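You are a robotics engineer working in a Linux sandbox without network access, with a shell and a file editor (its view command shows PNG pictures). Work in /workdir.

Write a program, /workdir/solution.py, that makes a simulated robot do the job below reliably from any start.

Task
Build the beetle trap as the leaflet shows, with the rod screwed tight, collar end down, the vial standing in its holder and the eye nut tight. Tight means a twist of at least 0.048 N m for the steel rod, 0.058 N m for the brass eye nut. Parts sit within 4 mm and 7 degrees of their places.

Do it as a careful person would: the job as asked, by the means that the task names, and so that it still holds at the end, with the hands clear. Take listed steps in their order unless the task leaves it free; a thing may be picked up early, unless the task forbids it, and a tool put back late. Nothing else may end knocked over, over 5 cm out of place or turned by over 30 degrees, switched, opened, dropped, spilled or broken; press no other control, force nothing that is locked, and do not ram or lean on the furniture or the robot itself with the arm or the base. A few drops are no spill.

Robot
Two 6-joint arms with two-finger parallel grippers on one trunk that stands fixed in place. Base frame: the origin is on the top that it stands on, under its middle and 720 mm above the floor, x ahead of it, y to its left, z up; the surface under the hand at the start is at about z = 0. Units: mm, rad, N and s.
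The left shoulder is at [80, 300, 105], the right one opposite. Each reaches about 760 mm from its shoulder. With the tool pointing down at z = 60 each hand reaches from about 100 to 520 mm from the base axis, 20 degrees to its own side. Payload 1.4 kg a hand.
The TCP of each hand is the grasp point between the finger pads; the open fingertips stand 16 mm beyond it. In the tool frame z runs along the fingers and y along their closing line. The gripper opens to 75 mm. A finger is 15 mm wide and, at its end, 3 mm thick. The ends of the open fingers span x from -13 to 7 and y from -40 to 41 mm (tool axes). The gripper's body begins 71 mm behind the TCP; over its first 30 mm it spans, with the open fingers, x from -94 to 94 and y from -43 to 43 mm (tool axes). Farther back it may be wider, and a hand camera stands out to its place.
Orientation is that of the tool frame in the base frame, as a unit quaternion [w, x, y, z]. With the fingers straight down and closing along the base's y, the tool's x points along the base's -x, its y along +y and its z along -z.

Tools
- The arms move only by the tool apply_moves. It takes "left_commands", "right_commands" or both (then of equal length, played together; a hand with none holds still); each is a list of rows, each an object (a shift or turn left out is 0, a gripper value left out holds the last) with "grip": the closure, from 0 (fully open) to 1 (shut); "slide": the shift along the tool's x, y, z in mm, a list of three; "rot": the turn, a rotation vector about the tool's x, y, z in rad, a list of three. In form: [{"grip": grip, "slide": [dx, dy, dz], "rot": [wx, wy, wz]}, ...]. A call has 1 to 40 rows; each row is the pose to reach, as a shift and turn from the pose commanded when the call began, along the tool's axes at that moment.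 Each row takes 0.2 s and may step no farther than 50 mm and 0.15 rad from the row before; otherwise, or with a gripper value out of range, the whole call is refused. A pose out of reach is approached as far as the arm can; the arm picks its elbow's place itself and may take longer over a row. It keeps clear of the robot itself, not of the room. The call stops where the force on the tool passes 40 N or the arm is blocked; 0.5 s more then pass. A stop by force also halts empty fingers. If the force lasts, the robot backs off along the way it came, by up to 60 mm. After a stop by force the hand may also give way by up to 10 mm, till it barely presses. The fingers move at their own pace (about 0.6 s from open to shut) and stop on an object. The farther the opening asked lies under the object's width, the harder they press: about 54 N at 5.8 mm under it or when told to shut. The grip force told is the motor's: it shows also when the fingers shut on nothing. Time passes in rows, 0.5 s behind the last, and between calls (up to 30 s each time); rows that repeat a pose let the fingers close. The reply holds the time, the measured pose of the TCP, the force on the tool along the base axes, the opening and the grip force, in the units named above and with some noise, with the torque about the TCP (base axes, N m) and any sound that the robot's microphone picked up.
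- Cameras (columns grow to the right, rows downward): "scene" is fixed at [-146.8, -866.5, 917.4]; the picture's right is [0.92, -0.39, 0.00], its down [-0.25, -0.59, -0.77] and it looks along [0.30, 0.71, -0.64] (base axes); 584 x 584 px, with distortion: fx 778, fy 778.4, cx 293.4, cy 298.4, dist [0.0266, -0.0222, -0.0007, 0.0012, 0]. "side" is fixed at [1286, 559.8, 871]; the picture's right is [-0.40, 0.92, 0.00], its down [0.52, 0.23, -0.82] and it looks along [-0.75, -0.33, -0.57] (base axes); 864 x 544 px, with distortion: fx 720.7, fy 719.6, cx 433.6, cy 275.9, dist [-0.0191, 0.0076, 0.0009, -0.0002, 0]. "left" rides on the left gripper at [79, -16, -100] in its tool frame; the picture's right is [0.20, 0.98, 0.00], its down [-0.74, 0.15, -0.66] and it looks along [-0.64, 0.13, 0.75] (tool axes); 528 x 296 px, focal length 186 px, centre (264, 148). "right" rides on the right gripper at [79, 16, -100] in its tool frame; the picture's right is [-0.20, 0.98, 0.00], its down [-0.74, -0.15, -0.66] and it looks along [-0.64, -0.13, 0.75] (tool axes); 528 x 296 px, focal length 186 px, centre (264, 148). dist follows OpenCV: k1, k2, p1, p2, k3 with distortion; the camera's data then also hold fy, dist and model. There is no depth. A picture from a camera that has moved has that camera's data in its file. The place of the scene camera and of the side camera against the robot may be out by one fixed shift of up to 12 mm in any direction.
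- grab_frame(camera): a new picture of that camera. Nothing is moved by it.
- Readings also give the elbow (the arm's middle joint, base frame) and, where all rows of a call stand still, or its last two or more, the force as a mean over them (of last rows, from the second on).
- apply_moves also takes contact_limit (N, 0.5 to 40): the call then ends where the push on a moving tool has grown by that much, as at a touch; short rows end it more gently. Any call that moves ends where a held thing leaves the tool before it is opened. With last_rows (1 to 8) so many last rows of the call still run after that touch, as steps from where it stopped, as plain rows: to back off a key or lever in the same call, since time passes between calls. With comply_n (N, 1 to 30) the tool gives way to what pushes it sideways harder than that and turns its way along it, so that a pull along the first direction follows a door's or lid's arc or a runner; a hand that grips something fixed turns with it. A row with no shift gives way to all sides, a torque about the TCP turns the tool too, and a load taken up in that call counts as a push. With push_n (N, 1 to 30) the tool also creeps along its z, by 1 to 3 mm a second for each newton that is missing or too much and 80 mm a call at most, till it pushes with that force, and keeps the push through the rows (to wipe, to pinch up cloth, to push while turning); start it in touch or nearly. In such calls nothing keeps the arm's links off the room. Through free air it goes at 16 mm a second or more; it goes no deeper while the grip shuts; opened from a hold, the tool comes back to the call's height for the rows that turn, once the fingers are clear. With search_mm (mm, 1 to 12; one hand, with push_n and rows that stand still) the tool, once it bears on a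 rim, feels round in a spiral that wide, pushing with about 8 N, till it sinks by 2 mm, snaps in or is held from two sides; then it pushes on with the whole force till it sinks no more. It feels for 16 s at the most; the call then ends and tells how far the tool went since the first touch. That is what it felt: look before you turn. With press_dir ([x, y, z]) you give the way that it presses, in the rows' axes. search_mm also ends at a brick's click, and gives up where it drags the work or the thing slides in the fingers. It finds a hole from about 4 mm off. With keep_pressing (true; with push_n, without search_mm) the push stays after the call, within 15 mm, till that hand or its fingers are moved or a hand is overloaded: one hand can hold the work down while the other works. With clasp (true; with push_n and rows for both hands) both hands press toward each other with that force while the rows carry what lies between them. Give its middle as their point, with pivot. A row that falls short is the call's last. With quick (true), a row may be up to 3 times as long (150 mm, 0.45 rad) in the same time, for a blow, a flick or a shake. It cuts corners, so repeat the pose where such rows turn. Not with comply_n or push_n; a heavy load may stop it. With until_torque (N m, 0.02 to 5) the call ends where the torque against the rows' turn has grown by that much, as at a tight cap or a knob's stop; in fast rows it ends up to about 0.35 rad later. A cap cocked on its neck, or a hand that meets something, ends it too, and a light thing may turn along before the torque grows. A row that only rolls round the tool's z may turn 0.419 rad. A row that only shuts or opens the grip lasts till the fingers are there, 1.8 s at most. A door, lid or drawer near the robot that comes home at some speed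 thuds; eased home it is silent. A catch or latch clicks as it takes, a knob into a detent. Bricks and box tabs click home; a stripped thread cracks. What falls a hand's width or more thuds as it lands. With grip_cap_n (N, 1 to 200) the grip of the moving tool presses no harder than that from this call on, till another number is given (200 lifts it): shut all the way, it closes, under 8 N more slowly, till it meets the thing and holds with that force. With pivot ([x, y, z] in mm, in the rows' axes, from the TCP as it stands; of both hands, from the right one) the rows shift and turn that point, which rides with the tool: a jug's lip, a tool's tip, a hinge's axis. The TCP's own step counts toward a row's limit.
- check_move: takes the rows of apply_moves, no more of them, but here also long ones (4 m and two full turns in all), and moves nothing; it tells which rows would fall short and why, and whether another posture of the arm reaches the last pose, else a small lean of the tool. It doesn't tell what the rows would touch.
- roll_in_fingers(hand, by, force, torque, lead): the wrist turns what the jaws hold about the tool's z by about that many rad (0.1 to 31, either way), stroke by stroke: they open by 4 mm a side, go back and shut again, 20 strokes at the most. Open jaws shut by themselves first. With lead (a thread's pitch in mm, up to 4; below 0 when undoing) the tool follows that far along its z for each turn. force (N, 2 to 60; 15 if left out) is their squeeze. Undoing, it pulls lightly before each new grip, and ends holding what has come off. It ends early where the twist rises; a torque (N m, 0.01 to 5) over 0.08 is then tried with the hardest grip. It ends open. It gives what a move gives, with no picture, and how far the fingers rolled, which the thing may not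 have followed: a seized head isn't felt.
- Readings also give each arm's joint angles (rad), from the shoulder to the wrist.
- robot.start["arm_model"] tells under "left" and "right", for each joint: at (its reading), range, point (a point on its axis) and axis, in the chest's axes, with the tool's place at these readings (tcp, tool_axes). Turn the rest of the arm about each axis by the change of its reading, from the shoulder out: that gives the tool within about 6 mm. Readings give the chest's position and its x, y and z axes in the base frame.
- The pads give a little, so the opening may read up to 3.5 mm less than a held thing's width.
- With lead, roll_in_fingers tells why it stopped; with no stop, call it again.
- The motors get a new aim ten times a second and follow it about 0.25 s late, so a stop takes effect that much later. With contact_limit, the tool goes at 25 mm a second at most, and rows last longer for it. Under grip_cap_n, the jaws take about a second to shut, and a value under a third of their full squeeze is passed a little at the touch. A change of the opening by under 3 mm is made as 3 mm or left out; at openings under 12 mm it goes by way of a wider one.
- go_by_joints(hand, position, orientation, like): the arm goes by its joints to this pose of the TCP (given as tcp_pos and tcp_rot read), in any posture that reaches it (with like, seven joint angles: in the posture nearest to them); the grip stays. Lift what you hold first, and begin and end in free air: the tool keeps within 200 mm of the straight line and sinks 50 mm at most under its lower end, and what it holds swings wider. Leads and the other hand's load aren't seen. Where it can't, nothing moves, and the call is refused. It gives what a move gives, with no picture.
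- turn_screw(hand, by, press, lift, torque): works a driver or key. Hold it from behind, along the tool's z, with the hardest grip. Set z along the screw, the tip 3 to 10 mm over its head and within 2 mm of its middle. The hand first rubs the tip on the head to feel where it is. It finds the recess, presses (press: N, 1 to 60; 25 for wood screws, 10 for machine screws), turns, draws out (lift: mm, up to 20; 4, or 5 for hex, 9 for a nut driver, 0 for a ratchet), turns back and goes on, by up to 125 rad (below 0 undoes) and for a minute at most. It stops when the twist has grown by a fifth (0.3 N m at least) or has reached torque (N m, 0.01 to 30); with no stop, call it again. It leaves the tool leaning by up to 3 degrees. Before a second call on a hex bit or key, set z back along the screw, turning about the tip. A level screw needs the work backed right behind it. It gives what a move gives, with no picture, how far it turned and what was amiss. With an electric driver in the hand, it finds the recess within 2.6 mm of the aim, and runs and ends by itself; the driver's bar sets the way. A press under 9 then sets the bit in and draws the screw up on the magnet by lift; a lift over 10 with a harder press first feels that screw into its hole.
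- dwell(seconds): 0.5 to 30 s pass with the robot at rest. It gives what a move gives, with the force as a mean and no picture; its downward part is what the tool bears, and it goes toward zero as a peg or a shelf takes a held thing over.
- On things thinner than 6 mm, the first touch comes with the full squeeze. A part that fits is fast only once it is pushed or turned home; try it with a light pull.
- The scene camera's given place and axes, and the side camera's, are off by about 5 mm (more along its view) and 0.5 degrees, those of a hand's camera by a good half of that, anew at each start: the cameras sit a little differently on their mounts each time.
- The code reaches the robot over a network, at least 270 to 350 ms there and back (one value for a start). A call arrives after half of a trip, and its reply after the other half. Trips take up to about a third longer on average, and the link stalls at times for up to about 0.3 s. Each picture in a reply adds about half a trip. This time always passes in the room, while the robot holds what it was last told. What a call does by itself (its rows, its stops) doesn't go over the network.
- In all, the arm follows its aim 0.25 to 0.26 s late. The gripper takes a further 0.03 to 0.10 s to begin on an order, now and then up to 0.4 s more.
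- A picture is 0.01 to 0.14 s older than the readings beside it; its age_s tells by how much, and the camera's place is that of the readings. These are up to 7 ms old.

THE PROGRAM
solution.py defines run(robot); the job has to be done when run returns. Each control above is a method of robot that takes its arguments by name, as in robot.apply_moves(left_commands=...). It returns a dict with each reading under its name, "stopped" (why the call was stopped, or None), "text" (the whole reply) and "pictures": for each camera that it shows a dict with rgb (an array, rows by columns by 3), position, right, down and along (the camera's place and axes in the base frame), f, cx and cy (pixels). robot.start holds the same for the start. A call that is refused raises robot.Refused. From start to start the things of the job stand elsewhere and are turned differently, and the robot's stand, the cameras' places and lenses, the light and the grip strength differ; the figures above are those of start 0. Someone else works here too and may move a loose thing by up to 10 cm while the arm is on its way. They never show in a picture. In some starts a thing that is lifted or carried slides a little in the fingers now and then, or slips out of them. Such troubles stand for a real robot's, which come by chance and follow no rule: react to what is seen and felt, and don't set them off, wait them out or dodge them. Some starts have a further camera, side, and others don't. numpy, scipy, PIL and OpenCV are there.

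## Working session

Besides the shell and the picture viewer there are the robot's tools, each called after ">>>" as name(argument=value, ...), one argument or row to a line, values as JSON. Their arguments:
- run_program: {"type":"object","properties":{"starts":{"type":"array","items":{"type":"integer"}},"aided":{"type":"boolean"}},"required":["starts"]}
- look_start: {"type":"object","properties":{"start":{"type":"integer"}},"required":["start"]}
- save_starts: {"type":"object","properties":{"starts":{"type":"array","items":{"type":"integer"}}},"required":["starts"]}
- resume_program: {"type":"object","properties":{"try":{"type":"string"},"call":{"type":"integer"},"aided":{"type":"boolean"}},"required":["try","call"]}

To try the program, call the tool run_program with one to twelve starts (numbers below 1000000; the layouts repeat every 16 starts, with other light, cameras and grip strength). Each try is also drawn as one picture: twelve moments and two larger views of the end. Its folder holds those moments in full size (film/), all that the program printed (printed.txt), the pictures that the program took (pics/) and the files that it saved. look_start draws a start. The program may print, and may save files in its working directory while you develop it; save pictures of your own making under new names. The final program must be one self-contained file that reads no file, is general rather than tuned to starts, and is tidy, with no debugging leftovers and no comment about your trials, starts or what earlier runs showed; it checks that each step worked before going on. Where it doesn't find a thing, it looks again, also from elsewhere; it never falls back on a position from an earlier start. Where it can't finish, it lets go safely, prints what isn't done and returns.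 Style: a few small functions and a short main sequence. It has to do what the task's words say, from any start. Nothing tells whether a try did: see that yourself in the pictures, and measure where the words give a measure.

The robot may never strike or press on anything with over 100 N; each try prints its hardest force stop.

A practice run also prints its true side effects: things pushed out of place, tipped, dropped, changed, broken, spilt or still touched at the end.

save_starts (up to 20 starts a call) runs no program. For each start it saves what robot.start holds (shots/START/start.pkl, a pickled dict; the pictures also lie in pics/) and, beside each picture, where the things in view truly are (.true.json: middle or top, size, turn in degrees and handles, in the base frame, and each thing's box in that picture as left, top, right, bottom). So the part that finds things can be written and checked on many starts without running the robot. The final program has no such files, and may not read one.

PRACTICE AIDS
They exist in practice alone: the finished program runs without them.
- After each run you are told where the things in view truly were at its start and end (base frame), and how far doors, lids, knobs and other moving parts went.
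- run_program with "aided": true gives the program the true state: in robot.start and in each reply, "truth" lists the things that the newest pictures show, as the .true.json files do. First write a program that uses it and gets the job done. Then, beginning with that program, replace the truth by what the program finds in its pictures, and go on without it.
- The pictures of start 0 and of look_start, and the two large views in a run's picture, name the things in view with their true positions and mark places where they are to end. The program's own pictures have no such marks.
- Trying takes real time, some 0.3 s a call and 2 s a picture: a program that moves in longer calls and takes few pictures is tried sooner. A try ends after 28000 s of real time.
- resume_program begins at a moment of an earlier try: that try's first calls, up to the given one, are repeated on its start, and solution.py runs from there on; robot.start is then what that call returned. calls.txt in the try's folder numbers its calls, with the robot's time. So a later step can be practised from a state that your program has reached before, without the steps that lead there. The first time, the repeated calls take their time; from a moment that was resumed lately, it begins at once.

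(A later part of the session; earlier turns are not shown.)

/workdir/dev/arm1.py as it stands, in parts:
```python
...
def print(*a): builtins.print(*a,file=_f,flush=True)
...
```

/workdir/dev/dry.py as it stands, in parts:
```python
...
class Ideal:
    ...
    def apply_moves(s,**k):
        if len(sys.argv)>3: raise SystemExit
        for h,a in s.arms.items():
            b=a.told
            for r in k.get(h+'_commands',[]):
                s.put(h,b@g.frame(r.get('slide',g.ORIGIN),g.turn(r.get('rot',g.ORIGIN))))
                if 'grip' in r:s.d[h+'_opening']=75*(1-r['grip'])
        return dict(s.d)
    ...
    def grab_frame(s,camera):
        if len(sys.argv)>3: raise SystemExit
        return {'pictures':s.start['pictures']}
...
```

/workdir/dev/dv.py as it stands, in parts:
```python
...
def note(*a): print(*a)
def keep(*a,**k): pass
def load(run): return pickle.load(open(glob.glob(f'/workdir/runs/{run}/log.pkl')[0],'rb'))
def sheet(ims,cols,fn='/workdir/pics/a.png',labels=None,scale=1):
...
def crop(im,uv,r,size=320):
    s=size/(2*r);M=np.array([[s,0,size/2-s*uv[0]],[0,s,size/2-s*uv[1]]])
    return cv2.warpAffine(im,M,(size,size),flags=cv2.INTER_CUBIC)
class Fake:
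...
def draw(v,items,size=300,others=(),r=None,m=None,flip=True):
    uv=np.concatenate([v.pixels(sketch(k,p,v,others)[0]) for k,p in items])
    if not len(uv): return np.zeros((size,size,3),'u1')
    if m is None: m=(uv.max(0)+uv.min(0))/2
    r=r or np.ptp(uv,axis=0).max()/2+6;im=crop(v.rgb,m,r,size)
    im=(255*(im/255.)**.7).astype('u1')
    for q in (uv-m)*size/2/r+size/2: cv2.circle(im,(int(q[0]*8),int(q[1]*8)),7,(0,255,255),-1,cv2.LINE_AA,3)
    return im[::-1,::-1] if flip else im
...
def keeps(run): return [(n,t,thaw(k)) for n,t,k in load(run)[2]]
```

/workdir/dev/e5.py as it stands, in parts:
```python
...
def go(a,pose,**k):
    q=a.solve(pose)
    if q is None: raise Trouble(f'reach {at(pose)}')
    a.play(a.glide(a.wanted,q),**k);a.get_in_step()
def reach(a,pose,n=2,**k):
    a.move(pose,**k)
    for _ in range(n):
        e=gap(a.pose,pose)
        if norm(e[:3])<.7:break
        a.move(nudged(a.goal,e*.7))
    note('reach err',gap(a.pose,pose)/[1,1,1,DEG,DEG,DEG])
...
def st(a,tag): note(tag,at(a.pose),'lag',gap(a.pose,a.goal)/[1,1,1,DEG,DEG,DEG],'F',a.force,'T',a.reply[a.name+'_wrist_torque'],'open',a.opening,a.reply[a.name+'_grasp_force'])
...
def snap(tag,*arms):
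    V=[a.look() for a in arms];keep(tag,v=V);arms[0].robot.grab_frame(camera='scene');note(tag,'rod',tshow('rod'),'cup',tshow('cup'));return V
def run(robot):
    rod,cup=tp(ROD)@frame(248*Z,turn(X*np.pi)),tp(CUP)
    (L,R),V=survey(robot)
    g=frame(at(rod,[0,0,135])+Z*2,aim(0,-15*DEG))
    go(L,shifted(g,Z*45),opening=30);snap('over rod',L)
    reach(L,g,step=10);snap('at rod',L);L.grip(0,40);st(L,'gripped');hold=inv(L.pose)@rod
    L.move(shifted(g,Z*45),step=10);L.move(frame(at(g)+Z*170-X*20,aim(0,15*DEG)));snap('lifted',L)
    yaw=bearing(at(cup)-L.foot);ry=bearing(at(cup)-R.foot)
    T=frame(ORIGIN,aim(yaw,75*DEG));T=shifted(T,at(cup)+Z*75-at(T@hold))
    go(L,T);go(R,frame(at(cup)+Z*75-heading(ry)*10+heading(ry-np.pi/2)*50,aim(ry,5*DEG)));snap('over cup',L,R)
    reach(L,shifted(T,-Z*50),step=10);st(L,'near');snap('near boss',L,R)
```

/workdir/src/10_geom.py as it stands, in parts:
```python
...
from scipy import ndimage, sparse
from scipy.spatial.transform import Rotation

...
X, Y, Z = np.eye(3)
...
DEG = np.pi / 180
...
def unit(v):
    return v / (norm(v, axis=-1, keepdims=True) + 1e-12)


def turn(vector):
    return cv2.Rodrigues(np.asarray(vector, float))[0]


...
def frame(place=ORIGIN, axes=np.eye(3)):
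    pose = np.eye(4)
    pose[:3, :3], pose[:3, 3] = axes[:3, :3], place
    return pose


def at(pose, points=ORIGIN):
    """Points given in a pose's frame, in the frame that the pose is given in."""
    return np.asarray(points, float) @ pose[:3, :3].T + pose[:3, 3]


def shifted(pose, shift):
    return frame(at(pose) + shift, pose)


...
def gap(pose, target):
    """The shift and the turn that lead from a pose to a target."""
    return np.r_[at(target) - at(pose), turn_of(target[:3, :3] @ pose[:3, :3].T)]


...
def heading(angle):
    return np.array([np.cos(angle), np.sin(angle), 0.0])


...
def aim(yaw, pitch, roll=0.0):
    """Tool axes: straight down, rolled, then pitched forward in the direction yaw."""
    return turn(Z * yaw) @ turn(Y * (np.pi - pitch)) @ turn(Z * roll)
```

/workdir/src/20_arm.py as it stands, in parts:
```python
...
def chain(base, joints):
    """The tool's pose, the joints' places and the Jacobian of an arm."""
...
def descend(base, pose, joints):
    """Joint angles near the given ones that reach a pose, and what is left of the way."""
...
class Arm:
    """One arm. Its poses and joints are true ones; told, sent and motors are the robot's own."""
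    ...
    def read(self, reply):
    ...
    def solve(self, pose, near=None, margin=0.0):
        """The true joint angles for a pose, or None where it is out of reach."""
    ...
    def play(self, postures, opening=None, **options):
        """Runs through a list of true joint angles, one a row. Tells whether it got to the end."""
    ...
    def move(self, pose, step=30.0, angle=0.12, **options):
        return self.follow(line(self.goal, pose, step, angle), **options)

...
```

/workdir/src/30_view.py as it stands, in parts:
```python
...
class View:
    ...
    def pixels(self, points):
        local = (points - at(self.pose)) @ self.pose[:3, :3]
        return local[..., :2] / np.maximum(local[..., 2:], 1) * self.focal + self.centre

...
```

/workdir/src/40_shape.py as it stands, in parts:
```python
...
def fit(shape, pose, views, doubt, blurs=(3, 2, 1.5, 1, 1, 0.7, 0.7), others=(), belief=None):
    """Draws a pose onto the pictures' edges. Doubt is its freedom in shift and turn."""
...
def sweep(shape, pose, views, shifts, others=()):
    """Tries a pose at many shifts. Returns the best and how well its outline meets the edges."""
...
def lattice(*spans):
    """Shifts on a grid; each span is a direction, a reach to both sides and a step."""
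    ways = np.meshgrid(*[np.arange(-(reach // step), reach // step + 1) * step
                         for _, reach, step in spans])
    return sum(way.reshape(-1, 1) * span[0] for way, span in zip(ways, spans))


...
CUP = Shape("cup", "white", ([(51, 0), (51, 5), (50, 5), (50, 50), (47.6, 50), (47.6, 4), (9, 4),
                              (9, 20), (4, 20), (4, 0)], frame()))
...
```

View /workdir/pics/a.png

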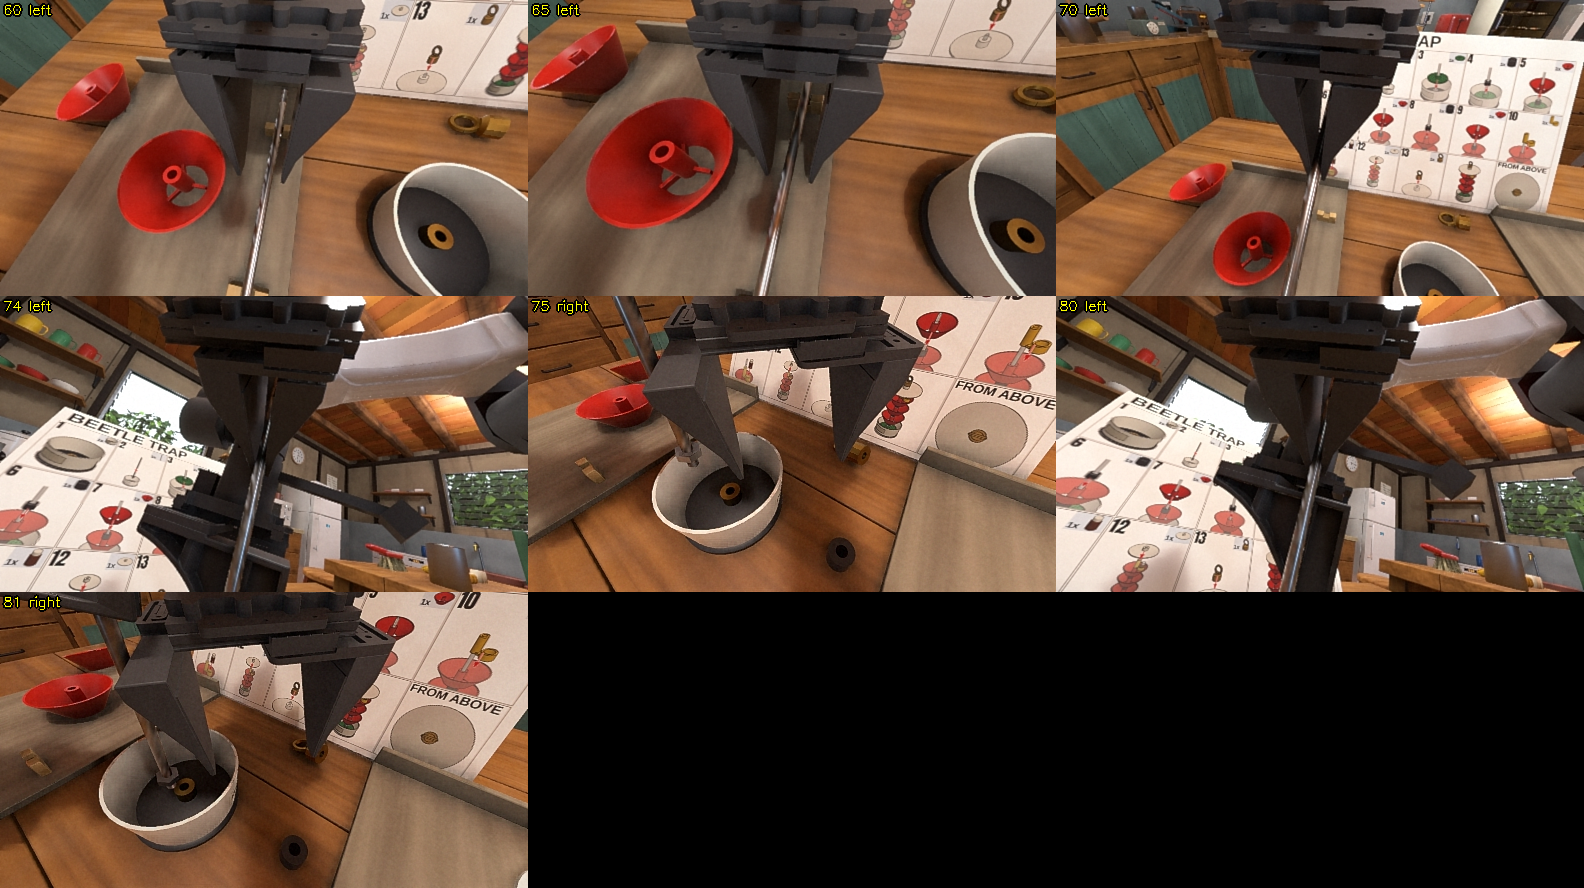

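```bash
cd /workdir && ls runs/008_start1/film; ./py - <<'E'
from dv import *
s,L,K=load('008_start1')
for n,(m,k,d) in enumerate(L[71:],72):
    if 'right_tcp_pos' in d: print(n,d['right_tcp_pos'],d['right_contact_force'],d['right_wrist_torque'])
ims=[crop(L[i][2]['pictures']['scene']['rgb'],(340,270),130,600) for i in(75,81)]
sheet(ims,2)
E
```

```text
00_0s.png
01_12s.png
02_25s.png
03_37s.png
04_50s.png
05_64s.png
06_82s.png
07_98s.png
08_104s.png
09_111s.png
10_118s.png
11_124s.png
72 [343.6, -298.0, 232.8] [0.9, -0.1, -0.5] [-0.02, -0.03, -0.02]
73 [390.5, -17.6, 76.7] [1.4, -1.9, 0.4] [0.12, 0.21, 0.08]
77 [396.6, -24.5, 76.5] [-0.9, -5.2, -1.6] [0.1, 0.15, -0.09]
78 [397.0, -24.9, 76.2] [-0.3, -4.7, -3.0] [-0.08, 0.08, -0.05]
79 [397.6, -25.7, 76.4] [0.0, -5.1, -1.4] [0.12, 0.15, -0.13]
```

View /workdir/pics/a.png

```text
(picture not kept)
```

```bash
cd /workdir && cat > /tmp/a.py <<'E'
from dv import *
def rods(*rows):
    return np.concatenate([np.linspace(a,b,n) for a,b,n in rows])
FINGER=rods(([0,1.5,11,5],[-1,2,-2,6],3),([-2,2,-12,8],[-8,8,-55,16],5),([-12,1,1,4],[-62,7,-58,14],8))
HAND=np.concatenate([rods(([-12,y,-84,20],[-76,y,-84,20],4)) for y in(-25,0,25)]+[rods(([-44,0,-110,33],[-44,0,-166,35],3),([-15,0,-135,9],[70,16,-118,9],6),([84,16,-108,21],[84,16,-108,21],1))])
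def balls(base,q,o,side):
    T,P,J=chain(base,q);f=FINGER+[0,o/2,0,0];h=np.r_[f,f*[1,-1,1,1],HAND*[1,-side,1,1]];h[:,:3]=at(T,h[:,:3])
    ax=J[3:,3];fore=unit(P[3]-P[2]);fore=turn(ax*np.arctan2(59.8,244.9))@fore
    return np.r_[h,rods((np.r_[P[0],45],np.r_[P[1],48],3),(np.r_[P[1],40],np.r_[P[2],45],8),(np.r_[P[3]-245*fore,35],np.r_[P[3],40],8),(np.r_[P[3],38],np.r_[P[4]+J[3:,4]*60,38],3))]
out=[]
for s,cam,side in((0,'scene',1),(0,'side',-1),(13,'scene',-1),(8,'scene',-1),(3,'scene',-1),(10,'scene',1)):
    d=pickle.load(open(f'shots/{s}/start.pkl','rb'));a=Arm(Fake(d),'left' if side>0 else 'right');c=d['pictures'][cam]
    B=balls(a.base,a.joints,75,side);l=(B[:,:3]-c['position'])@np.c_[c['right'],c['down'],c['along']];uv=l[:,:2]/l[:,2:]*c['f']+[c['cx'],c['cy']];r=B[:,3]/l[:,2]*c['f']
    R=170/l[45,2]*c['f'];m=uv[45];im=crop((255*(c['rgb']/255)**.6).astype('u1'),m,R,380);out.append(im.copy())
    mask=np.zeros((380,380),'u1')
    for p,x in zip((uv-m)*190/R+190,r*190/R): cv2.circle(mask,tuple(p.round().astype(int)),int(round(x)),1,-1)
    im[mask>cv2.erode(mask,np.ones((3,3)))]=(0,255,255);out.append(im)
sheet(out,4)
E
./py /tmp/a.py
```

```text
(no output)
```

View /workdir/pics/a.png

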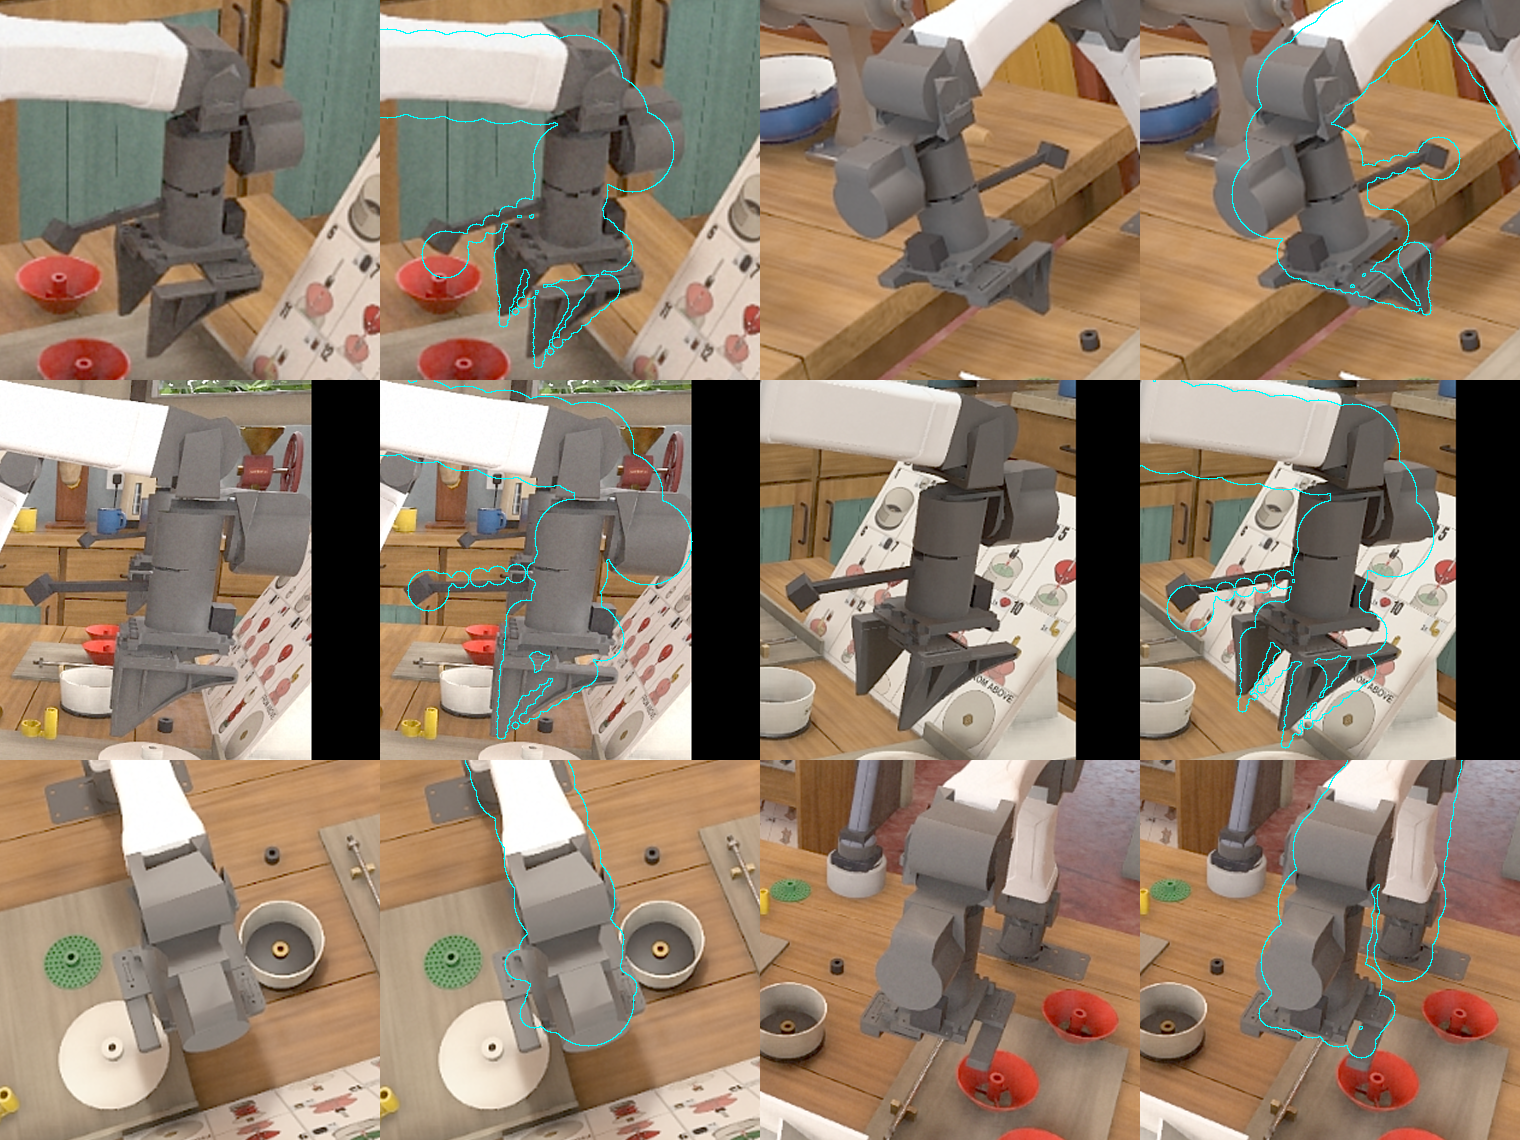

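```bash
cd /workdir && cat > src/50_room.py <<'E'
# ---------------------------------------------------------------- keeping clear


def beads(*strings):
    """Rows of balls (x, y, z, radius); each string is its first ball, its last and their count."""
    return np.concatenate([np.linspace(*string) for string in strings])


FINGER_BALLS = beads(([2, 1.5, 13, 3], [2, 2.5, -4, 4], 4), ([-4, 1.5, 12, 3], [-14, 2, 0, 4], 3),
                     ([0, 3, -12, 6], [-6, 10, -54, 14], 5), ([-19, 3, -8, 6], [-78, 8, -52, 12], 7),
                     ([-8, 15, -66, 15], [-50, 15, -66, 15], 3))
HAND_BALLS = beads(*[([-12, y, -84, 21], [-76, y, -84, 21], 4) for y in (-24, 0, 24)],
                   ([-50, 0, -108, 38], [-44, 0, -166, 36], 3),
                   ([-10, 0, -124, 11], [62, 16, -112, 11], 6), ([85, 17, -107, 19], [0] * 4, 1))


def carried(pose, balls):
    return np.c_[at(pose, balls[:, :3]), balls[:, 3]]


def hand_balls(side, opening):
    finger = FINGER_BALLS + [0, opening / 2, 0, 0]
    return np.r_[finger, finger * [1, -1, 1, 1], HAND_BALLS * [1, -side, 1, 1]]


def arm_balls(arm, joints, opening):
    pose, places, jacobian = chain(arm.base, joints)
    foot, shoulder, elbow, wrist, hand = places[:5]
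    forearm = turn(jacobian[3:, 3] * 0.24) @ (wrist - elbow)
    links = [(hand + 68 * jacobian[3:, 4], hand, 40, 2), (wrist, wrist - forearm, 42, 8),
             (elbow, shoulder, 46, 8), (shoulder, foot, 48, 3)]
    return np.r_[carried(pose, hand_balls(arm.side, opening)),
                 beads(*[([*a, radius], [*b, radius], count) for a, b, radius, count in links])]


def apart(balls, others):
    """For each ball, the gap to the nearest of the others."""
    return (cdist(balls[:, :3], others[:, :3]) - others[:, 3]).min(1) - balls[:, 3]
E
sed -i 's/^from scipy.spatial.transform import Rotation/from scipy.spatial.distance import cdist\n&/' src/10_geom.py
python3 - <<'E'
s=open('dev/e5.py').read()
s=s[:s.index("    go(L,T);go(R")]+'''    W=frame(at(cup)+Z*70+heading(ry)*20+heading(ry-np.pi/2)*92,aim(ry,0*DEG))
    note('clear',apart(arm_balls(L,L.solve(shifted(T,-Z*60)),7),arm_balls(R,R.solve(W),0)).min())
    go(L,T);go(R,W,opening=0);snap('over cup',L,R)
    reach(L,shifted(T,-Z*48),step=10);st(L,'near');snap('near boss',L,R)
    for k in range(6):
        L.move(shifted(L.goal,-Z*2),step=1);st(L,'down');snap('down',R)
'''
s=s.replace("arms[0].robot.grab_frame(camera='scene');","len(_LOG)<71 and arms[0].robot.grab_frame(camera='scene');")
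open('dev/e5.py','w').write(s)
E
./mk e5.py 008_start1 71 && ./py dev/dry.py 2>&1 | grep -E "clear|Error|Trouble"; tail -2 runs/008_start1/calls.txt
```

```text
    note('clear',apart(arm_balls(L,L.solve(shifted(T,-Z*60)),7),arm_balls(R,R.solve(W),0)).min())
TypeError: 'NoneType' object is not iterable
81 123.4 s grab_frame
82 123.9 s grab_frame
```

```bash
cd /workdir && sed -i 's/aim(ry,0\*DEG)/aim(ry,15*DEG)/' dev/e5.py && ./mk e5.py 008_start1 71 && ./py dev/dry.py 2>&1 | grep -E "clear|Error|Trouble"
```

```text
[71] clear 33.371024620606995
```

>>> resume_program(
  try="008_start1",
  call=71,
  aided=true,
)

```text
start 1: the program ran to its end; ended at 142 s after 21 calls; force stops 0; side effects: trap rod is still touched; picture: runs/009_start1/film.png
truly, at the start (base frame, mm): white collecting cup middle [360.0, 29.0, 25.0], turned 40.0 degrees; green strainer middle [123.0, -45.0, 8.0], turned 21.0 degrees; black spacer middle [243.0, -95.0, 8.0], turned -92.0 degrees; red funnel middle [194.0, 405.0, 16.0], turned -119.0 degrees; black spacer middle [374.0, -77.0, 8.0], turned -56.0 degrees; red funnel middle [365.0, 252.0, 24.0], turned -90.0 degrees; black spacer middle [223.0, -345.0, 16.0], turned 66.0 degrees; red funnel middle [448.0, 393.0, 21.0], turned -102.0 degrees; yellow lure holder middle [526.0, -397.0, 19.0], turned -46.0 degrees; brown lure vial middle [261.0, -379.0, 16.0], turned 85.0 degrees; white rain roof middle [427.0, -278.0, 19.0], turned 179.0 degrees; steel rod middle [367.0, 171.0, 24.0], turned -90.0 degrees; brass eye nut middle [486.0, -37.0, 9.0], turned 161.0 degrees; funnel board middle [365.0, 260.0, 15.0], turned -90.0 degrees; roof board middle [365.0, -230.0, 15.0], turned -90.0 degrees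; beetle trap leaflet middle [616.0, 15.0, 133.0], turned -90.0 degrees
truly, at the end (base frame, mm): white collecting cup middle [360.0, 29.0, 25.0], turned 40.0 degrees; green strainer middle [123.0, -45.0, 8.0], turned 21.0 degrees; black spacer middle [243.0, -95.0, 8.0], turned -92.0 degrees; red funnel middle [194.0, 405.0, 16.0], turned -119.0 degrees; black spacer middle [374.0, -77.0, 8.0], turned -56.0 degrees; red funnel middle [365.0, 252.0, 24.0], turned -90.0 degrees; black spacer middle [223.0, -345.0, 16.0], turned 66.0 degrees; red funnel middle [448.0, 393.0, 21.0], turned -102.0 degrees; yellow lure holder middle [526.0, -397.0, 19.0], turned -46.0 degrees; brown lure vial middle [261.0, -379.0, 16.0], turned 85.0 degrees; white rain roof middle [427.0, -278.0, 19.0], turned 179.0 degrees; steel rod middle [359.0, 26.0, 144.0], turned -147.0 degrees; brass eye nut middle [486.0, -37.0, 9.0], turned 161.0 degrees; beetle trap leaflet middle [616.0, 15.0, 133.0], turned -90.0 degrees; roof board middle [365.0, -230.0, 15.0], turned -90.0 degrees; funnel board middle [365.0, 260.0, 15.0], turned -90.0 degrees
```

```bash
cd /workdir && cat runs/009_start1/out.txt; ./py - <<'E'
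from dv import *
K=keeps('009_start1');out=[]
for n,t,k in K[3:]:
    v=k['v'][-1];c=frame([360,29,0]);c,_=sweep(CUP,c,[v],lattice((X,6,1),(Y,6,1)));c,s=fit(CUP,c,[v],[5,5,.5,.005,.005,1]);print(at(c),s)
    im=crop(v.rgb,v.pixels(at(c,[0,0,28])),30,380)[::-1,::-1];out.append((255*(im/255)**.7).astype('u1'))
out[0]=draw(v,[(CUP,c)],380)
sheet(out,4)
E
```

```text
[61] over rod rod [([367.0, 171.0, 24.0], -90.0, 90)] cup [([360.0, 29.0, 25.0], 40.0, 0)]
[64] reach err [0.02 0.21 0.77 0.03 0.23 0.08]
[66] at rod rod [([367.0, 171.0, 24.0], -90.0, 90)] cup [([360.0, 29.0, 25.0], 40.0, 0)]
[67] gripped [378.11 170.56  25.34] lag [ 1.85 -1.32 -1.9  -0.12  0.37  0.11] F [-3.9  1.   0.1] T [0.01, -0.06, 0.0] open 6.8 47.4
[71] lifted rod [([346.0, 174.0, 186.0], -98.0, 61)] cup [([360.0, 29.0, 25.0], 40.0, 0)]
[71] clear 33.371024620606995
[75] over cup rod [([357.0, 34.0, 188.0], -146.0, 2)] cup [([360.0, 29.0, 25.0], 40.0, 0)]
[78] reach err [ 1.74  0.61  3.84 -0.33 -0.48  0.34]
[78] near [356.61  28.98 158.27] lag [ 4.66 -2.27  8.55 -1.34 -1.49  0.09] F [-2.   0.4 -1.2] T [0.03, 0.04, 0.04] open 6.8 47.3
[80] near boss rod [([357.0, 28.0, 146.0], -147.0, 1)] cup [([360.0, 29.0, 25.0], 40.0, 0)]
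[81] down [357.54  28.14 157.25] lag [ 3.73 -1.42  7.57 -1.2  -1.34  0.09] F [-0.2 -0.1  0.6] T [0.05, 0.04, -0.02] open 6.8 47.8
[82] down rod [([358.0, 27.0, 146.0], -147.0, 1)] cup [([360.0, 29.0, 25.0], 40.0, 0)]
[83] down [357.09  28.57 155.76] lag [ 4.17 -1.85  7.06 -1.09 -1.22  0.1 ] F [-0.3  0.1 -0.6] T [0.07, 0.02, 0.05] open 6.8 46.9
[84] down rod [([357.0, 27.0, 144.0], -147.0, 1)] cup [([360.0, 29.0, 25.0], 40.0, 0)]
[85] down [357.33  28.49 155.66] lag [ 3.93 -1.77  5.17 -1.06 -1.2   0.09] F [-1.3 -0.1  1.2] T [0.1, 0.14, 0.08] open 6.8 46.9
[86] down rod [([358.0, 27.0, 144.0], -147.0, 1)] cup [([360.0, 29.0, 25.0], 40.0, 0)]
[87] down [358.07  27.81 155.64] lag [ 3.19 -1.08  3.19 -0.65 -0.76  0.1 ] F [-0.5 -0.5  0.7] T [0.1, 0.12, 0.04] open 6.8 47.8
[88] down rod [([358.0, 26.0, 144.0], -147.0, 0)] cup [([360.0, 29.0, 25.0], 40.0, 0)]
[89] down [358.39  27.51 155.52] lag [ 2.86 -0.78  1.31 -0.37 -0.45  0.1 ] F [0.  0.4 1.3] T [0.09, 0.1, 0.03] open 6.8 48.2
[90] down rod [([359.0, 26.0, 144.0], -147.0, 0)] cup [([360.0, 29.0, 25.0], 40.0, 0)]
[91] down [358.58  27.44 155.12] lag [ 2.68 -0.71 -0.28 -0.1  -0.16  0.1 ] F [-1.8  1.6  4.7] T [0.17, 0.17, 0.07] open 6.8 47.2
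[92] down rod [([359.0, 26.0, 144.0], -147.0, 1)] cup [([360.0, 29.0, 25.0], 40.0, 0)]
[92] real 41 cpu 8
[359.62  28.92  -0.05] 0.6309914337011084
[359.67  28.94  -0.02] 0.6234367095799882
[359.71  28.77   0.04] 0.6185202001499918
[359.73  28.66   0.11] 0.6188562262902586
[359.73  28.7    0.1 ] 0.6150291328896816
[359.73  28.79   0.06] 0.588234491711074
[359.74  28.82   0.06] 0.5922453812285629
[359.77  28.74   0.1 ] 0.5982636501449614
```

View /workdir/pics/a.png

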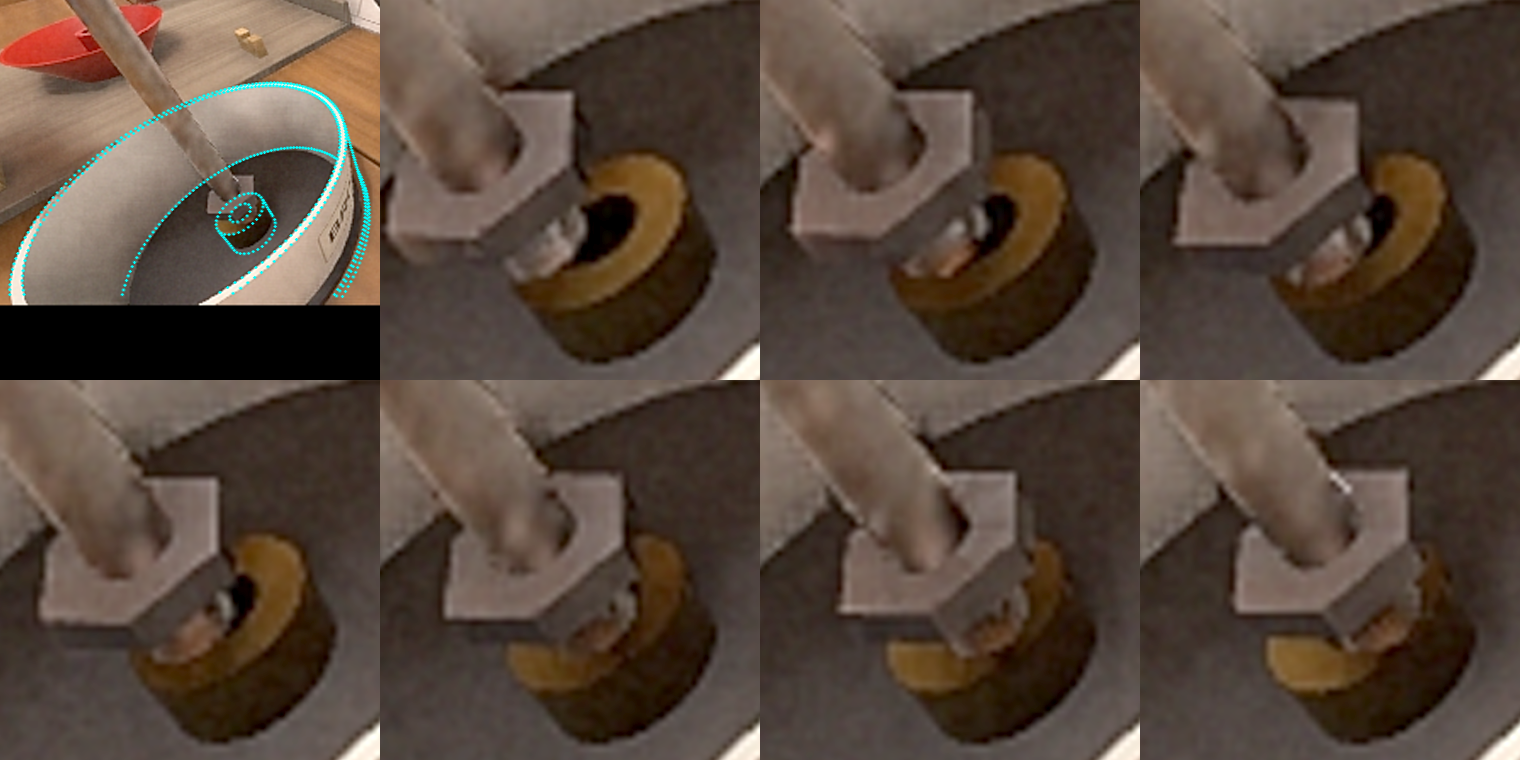

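```bash
cd /workdir && cp dev/e5.py dev/e6.py && sed -i 's/for k in range(6):/for k in range(3):/' dev/e6.py && cat >> dev/e6.py <<'E'
    d=robot.apply_moves(left_commands=[{}]*3,push_n=3,search_mm=4,press_dir=(-Z@L.pose[:3,:3]).tolist());L.read(d);st(L,'search');snap('search',R)
    R.move(shifted(R.goal,Z*80-Y*80));go(R,frame(R.foot+X*380+Z*270,aim(0,42*DEG)))
    q=R.wanted
    for k in list(range(0,30))+list(range(30,-20,-1)):
        R.play([q+k*.001]);keep('ramp',cmd=descend(frame(R.foot),R.sent,R.motors)[0],q=R.motors,F=np.r_[R.force,R.reply['right_wrist_torque']])
E
./mk e6.py 009_start1 86 && ./py dev/dry.py 2>&1 | grep -E "Error|Trouble"
```

```text
(no output)
```

>>> resume_program(
  try="009_start1",
  call=86,
  aided=true,
)

```text
start 1: the program ran to its end; ended at 242 s after 84 calls; force stops 0; side effects: trap rod is still touched; picture: runs/010_start1/film.png
truly, at the start (base frame, mm): white collecting cup middle [360.0, 29.0, 25.0], turned 40.0 degrees; green strainer middle [123.0, -45.0, 8.0], turned 21.0 degrees; black spacer middle [243.0, -95.0, 8.0], turned -92.0 degrees; red funnel middle [194.0, 405.0, 16.0], turned -119.0 degrees; black spacer middle [374.0, -77.0, 8.0], turned -56.0 degrees; red funnel middle [365.0, 252.0, 24.0], turned -90.0 degrees; black spacer middle [223.0, -345.0, 16.0], turned 66.0 degrees; red funnel middle [448.0, 393.0, 21.0], turned -102.0 degrees; yellow lure holder middle [526.0, -397.0, 19.0], turned -46.0 degrees; brown lure vial middle [261.0, -379.0, 16.0], turned 85.0 degrees; white rain roof middle [427.0, -278.0, 19.0], turned 179.0 degrees; steel rod middle [367.0, 171.0, 24.0], turned -90.0 degrees; brass eye nut middle [486.0, -37.0, 9.0], turned 161.0 degrees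; funnel board middle [365.0, 260.0, 15.0], turned -90.0 degrees; roof board middle [365.0, -230.0, 15.0], turned -90.0 degrees; beetle trap leaflet middle [616.0, 15.0, 133.0], turned -90.0 degrees
truly, at the end (base frame, mm): white collecting cup middle [360.0, 29.0, 25.0], turned 40.0 degrees; green strainer middle [123.0, -45.0, 8.0], turned 21.0 degrees; black spacer middle [243.0, -95.0, 8.0], turned -92.0 degrees; red funnel middle [194.0, 405.0, 16.0], turned -119.0 degrees; black spacer middle [374.0, -77.0, 8.0], turned -56.0 degrees; red funnel middle [365.0, 252.0, 24.0], turned -90.0 degrees; black spacer middle [223.0, -345.0, 16.0], turned 66.0 degrees; red funnel middle [448.0, 393.0, 21.0], turned -102.0 degrees; yellow lure holder middle [526.0, -397.0, 19.0], turned -46.0 degrees; brown lure vial middle [261.0, -379.0, 16.0], turned 85.0 degrees; white rain roof middle [427.0, -278.0, 19.0], turned 179.0 degrees; steel rod middle [363.0, 22.0, 133.0], turned -147.0 degrees; brass eye nut middle [486.0, -37.0, 9.0], turned 161.0 degrees; beetle trap leaflet middle [616.0, 15.0, 133.0], turned -90.0 degrees; funnel board middle [365.0, 260.0, 15.0], turned -90.0 degrees; roof board middle [365.0, -230.0, 15.0], turned -90.0 degrees
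```

```bash
cd /workdir && tail -5 runs/010_start1/out.txt | cut -c1-600; ./py - <<'E'
from dv import *
K=[k for n,t,k in keeps('010_start1') if t=='ramp']
q=np.array([k['q'] for k in K]);c=np.array([k['cmd'] for k in K])
np.set_printoptions(linewidth=400)
for j in range(6): print(j,' '.join('%.0f'%x for x in (c-q)[:,j]*1000))
J=chain(frame(),q[0])[2];J[:3]/=1000;tau=np.array([k['F'] for k in K])@J
for j in range(6):
    p=np.polyfit((c-q)[:,j],tau[:,j],1);print(p,(np.polyval(p,(c-q)[:,j])-tau[:,j]).std())
E
```

```text
[86] down rod [([358.0, 27.0, 144.0], -147.0, 1)] cup [([360.0, 29.0, 25.0], 40.0, 0)]
[87]   reply apply_moves 148.7 {'stopped': 'stopped in row 3 (left hand): it sank and bears again, or is held from two sides; the commanded pose is now the measured one', 'the left tool went since the first touch': [1.7, -1.7, -11.3], 'stopped in row 3 (left hand)': 'it sank and bears again, or is held from two sides; the commanded pose is now the measured one'}
[87] search [362.55  23.83 144.47] lag [-1.29  2.89 16.35  1.85  1.96  0.14] F [-0.3 -0.5 -0.1] T [-0.11, -0.12, -0.01] open 6.8 47.4
[88] search rod [([364.0, 22.0, 133.0], -147.0, 3)] cup [([360.0, 29.0, 25.0], 40.0, 0)]
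[170] real 144 cpu 8
0 0 -2 -2 -1 2 0 1 1 0 2 4 2 2 2 1 3 -2 1 -1 -0 -0 1 1 1 -3 1 -2 -0 1 1 1 0 -2 0 -3 -1 -1 -0 -1 -2 -1 -2 -2 -6 -5 -4 -5 -2 -0 -2 -5 -2 -1 -4 -3 -1 -7 -3 -4 -5 -4 -8 -5 -4 -3 -5 -5 -3 -5 -3 -2 -1 -2 -3 -3 -5 -4 -4 -5 -4
1 34 37 39 39 38 38 37 39 41 41 41 42 41 41 42 44 40 40 39 40 38 38 39 40 42 40 31 32 33 33 35 33 30 30 31 28 33 32 31 29 33 31 30 31 28 28 27 30 29 29 34 33 32 31 36 34 34 33 32 34 34 33 31 42 40 39 38 38 37 35 37 36 35 35 33 38 36 39 39 37
2 -47 -48 -48 -47 -44 -49 -49 -49 -48 -47 -51 -49 -47 -46 -45 -47 -44 -45 -45 -44 -44 -43 -42 -45 -45 -40 -33 -32 -31 -30 -36 -37 -32 -34 -36 -32 -39 -39 -39 -36 -42 -42 -39 -35 -35 -34 -35 -40 -40 -41 -47 -45 -45 -46 -53 -42 -44 -45 -46 -51 -51 -49 -50 -62 -60 -55 -56 -52 -51 -51 -55 -56 -57 -51 -52 -54 -52 -58 -59 -58
3 12 11 14 15 14 16 14 16 18 19 20 20 15 15 17 18 14 16 14 15 13 14 16 13 15 11 5 7 7 8 11 10 8 6 6 3 10 8 6 4 10 8 5 8 5 4 4 8 6 6 15 12 14 12 18 12 13 12 11 16 15 12 11 21 20 18 18 15 14 13 19 18 17 13 12 14 13 21 20 18
4 3 7 9 9 6 8 6 9 10 9 10 10 12 10 13 11 15 10 9 11 13 11 12 9 14 11 11 13 14 8 9 8 9 6 11 7 7 6 8 7 6 7 6 7 5 3 8 5 5 4 3 2 3 11 8 5 10 7 6 6 6 6 3 4 2 8 7 6 6 5 6 5 5 5 4 5 4 8 9 7
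5 0 -1 -3 -2 -1 -2 -1 -1 -4 -2 -2 -3 -2 -2 -1 -4 -5 -4 -6 -5 -4 -3 -5 -8 -7 -5 -5 -6 -8 -5 -4 -5 -7 -8 -9 -8 -9 -8 -8 -8 -8 -9 -11 -9 -12 -8 -10 -8 -8 -10 -7 -8 -6 -10 -8 -9 -10 -7 -8 -9 -10 -10 -10 -8 -7 -10 -6 -7 -5 -5 -6 -5 -6 -4 -5 -8 -8 -10 -9 -8
[-9.98 -0.01] 0.2380638916853145
[-3.15  0.27] 0.6438130923057844
[-13.75  -0.39] 1.3257508345307296
[17.27 -0.09] 0.8922745544668151
[-14.66   0.12] 0.10559323721168254
[-6.8  -0.03] 0.055890684613827575
```

```bash
cd /workdir && ./py - <<'E'
from dv import *
K=[k for n,t,k in keeps('010_start1') if t=='ramp']
E=np.array([gap(chain(frame(),k['cmd'])[0],chain(frame(),k['q'])[0]) for k in K])*[1,1,1,1e3,1e3,1e3]
for j in range(6): print(j,' '.join(('%.1f' if j<3 else '%.0f')%x for x in E[:60,j]))
s,L,_=load('010_start1')
for i in (84,86,88,89,90): print(i,len(L[i][1].get('right_commands',[])),L[i][2]['t'],L[i][2]['right_tcp_pos'],L[i][2]['right_tcp_rot'])
print(L[90][1],L[90][2]['text'][:1500])
E
```

```text
0 -7.9 -8.6 -8.4 -8.1 -7.7 -7.8 -8.1 -8.0 -7.8 -7.6 -7.7 -7.7 -8.3 -8.2 -7.9 -8.1 -7.9 -7.9 -7.9 -7.7 -7.8 -7.5 -7.3 -8.3 -8.3 -8.1 -7.3 -6.9 -6.8 -6.6 -6.8 -7.0 -6.5 -7.0 -7.5 -7.2 -7.2 -7.4 -7.9 -7.6 -7.6 -7.8 -7.9 -7.1 -7.1 -7.2 -7.2 -7.4 -7.6 -7.6 -7.3 -7.5 -7.0 -7.3 -7.5 -7.3 -7.3 -7.3 -7.5 -7.3
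1 -0.6 -0.2 -0.8 -1.0 -1.8 -1.4 -1.5 -2.0 -1.6 -2.0 -3.0 -2.3 -2.7 -2.4 -2.5 -3.1 -1.5 -2.0 -1.2 -1.8 -2.1 -2.3 -2.3 -1.7 -0.9 -2.0 -1.2 -2.0 -2.5 -1.8 -2.0 -1.4 -0.7 -0.9 -0.6 -0.7 -0.6 -0.7 -0.9 -0.3 -0.3 0.0 0.3 1.4 1.4 1.3 0.7 0.2 -0.4 0.4 1.5 0.7 0.3 0.1 0.0 -0.3 1.3 0.3 0.9 1.3
2 -3.0 -2.5 -1.5 -1.0 -0.6 -1.7 -2.4 -1.4 -0.5 0.3 -0.8 -0.2 -0.3 0.1 0.9 1.3 0.2 0.3 -0.3 0.6 -0.4 -0.0 0.9 -0.2 0.7 1.3 0.3 1.0 1.6 2.4 1.0 -0.0 0.5 -0.5 -1.1 -0.7 -0.6 -1.4 -1.9 -1.8 -1.7 -2.7 -2.2 -0.5 -1.7 -1.6 -2.5 -2.6 -3.0 -3.5 -2.7 -2.5 -3.1 -3.9 -3.6 -1.3 -2.0 -2.8 -3.6 -3.9
3 -3 -4 -5 -5 -4 -5 -4 -6 -5 -5 -6 -6 -7 -6 -9 -6 -8 -5 -4 -5 -7 -7 -6 -2 -6 -5 -5 -6 -6 -3 -4 -3 -3 0 -3 -1 0 0 -1 -1 1 0 2 0 3 3 -0 1 2 3 2 4 2 -2 -1 2 -1 -1 1 1
4 1 -0 -5 -7 -7 -6 -2 -6 -10 -13 -11 -12 -8 -10 -13 -15 -10 -11 -8 -12 -7 -9 -13 -8 -12 -11 -4 -7 -9 -12 -9 -6 -6 -2 -0 1 -4 -1 2 3 -1 3 3 -3 2 3 5 3 5 6 -2 -0 0 3 -1 -4 -3 -0 3 0
5 -2 -3 -6 -6 -6 -7 -6 -8 -9 -9 -11 -10 -12 -9 -9 -14 -11 -10 -10 -11 -11 -10 -13 -12 -10 -12 -9 -12 -15 -11 -10 -10 -9 -10 -11 -10 -10 -9 -11 -8 -9 -9 -9 -5 -7 -4 -8 -7 -9 -8 -2 -5 -5 -10 -8 -9 -7 -6 -5 -5
84 0 135.0 [437.9, -18.3, 69.8] [0.125, -0.42, 0.897, 0.058]
86 0 148.7 [438.1, -18.6, 70.0] [0.125, -0.42, 0.897, 0.058]
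88 4 151.0 [438.3, -99.9, 142.5] [0.123, -0.419, 0.898, 0.056]
89 7 153.3 [432.7, -300.7, 267.4] [0.36, -0.025, 0.932, -0.006]
90 1 154.4 [432.7, -300.7, 267.2] [0.36, -0.025, 0.932, -0.006]
{'right_commands': [{'slide': [0.010892834049514022, 0.0008347313205945284, -0.020653511795501345], 'rot': [-1.3898346501411294e-06, 2.0268165537062732e-05, 2.1294422408850546e-07]}]} t: 154.4
left_tcp_pos: [360.4, 21.6, 151.3]
left_tcp_rot: [0.597, 0.255, 0.72, -0.245]
left_contact_force: [0.4, -0.2, 0.4]
left_mean force: [0.06, 0.11, 0.23]
left_wrist_torque: [0.02, 0.0, 0.01]
left_opening: 6.8
left_grasp_force: 47.2
left_joint angles: [0.75, -0.218, 0.0, 2.562, -0.606, 1.592, 0.052]
left_elbow: [32.9, 325.1, 362.9]
right_tcp_pos: [432.7, -300.7, 267.2]
right_tcp_rot: [0.36, -0.025, 0.932, -0.006]
right_contact_force: [1.5, 0.3, 1.1]
right_mean force: [1.02, 0.26, 0.4]
right_wrist_torque: [-0.01, 0.04, 0.03]
right_opening: 0.0
right_grasp_force: 38.8
right_joint angles: [0.0, -0.021, 0.0, 1.398, 1.026, 1.564, -0.052]
right_elbow: [75.0, -300.0, 368.9]
right joints allow a turn about the tool's z of: [2.094, -2.094]
chest position: [-0.0, 0.0, 105.0]
chest axes: [[1.0, 0.0, 0.0], [0.0, 1.0, 0.0], [0.0, 0.0, 1.0]]
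```

```bash
cd /workdir && ./py - <<'E'
from dv import *
s,L,_=load('010_start1');a=Arm(Fake(s),'left')
for z,pitches in((100,(50,60,75)),(140,(60,75,90)),(200,(45,60,75)),(245,(30,40,50,60,75,90)),(275,(30,40,50,60,75,90))):
  for p in pitches:
    o=[]
    for r in (280,320,360,400,450,500,550):
        q=None;n=-4
        for y in range(0,180,4):
            q=a.solve(frame(a.foot+X*r+Z*z,aim(y*DEG,p*DEG)),q,.06)
            if q is None:break
            n=y
        o.append(n)
    print(z,p,o)
E
```

```text
100 50 [84, 84, 84, 84, 80, 72, 64]
100 60 [76, 80, 80, 80, 76, 72, 68]
100 75 [64, 68, 72, 72, 72, 72, 68]
140 60 [72, 76, 76, 76, 72, 68, 64]
140 75 [64, 68, 68, 72, 72, 72, 68]
140 90 [-4, -4, 52, 56, 60, 60, 64]
200 45 [64, 68, 68, 64, 60, 52, 32]
200 60 [64, 68, 68, 68, 68, 64, 56]
200 75 [60, 64, 64, 68, 68, 68, 64]
245 30 [44, 44, 40, 36, 4, -4, -4]
245 40 [52, 56, 56, 52, 44, 24, -4]
245 50 [56, 60, 60, 60, 56, 48, 28]
245 60 [56, 60, 64, 64, 60, 56, 44]
245 75 [56, 60, 64, 64, 64, 64, 60]
245 90 [44, 52, 52, 56, 60, 60, 64]
275 30 [24, 24, 20, -4, -4, -4, -4]
275 40 [44, 44, 44, 40, 32, -4, -4]
275 50 [48, 52, 52, 52, 48, 36, -4]
275 60 [52, 56, 60, 60, 56, 52, 36]
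275 75 [52, 60, 60, 64, 64, 64, 56]
275 90 [44, 52, 56, 56, 60, 60, 64]
```

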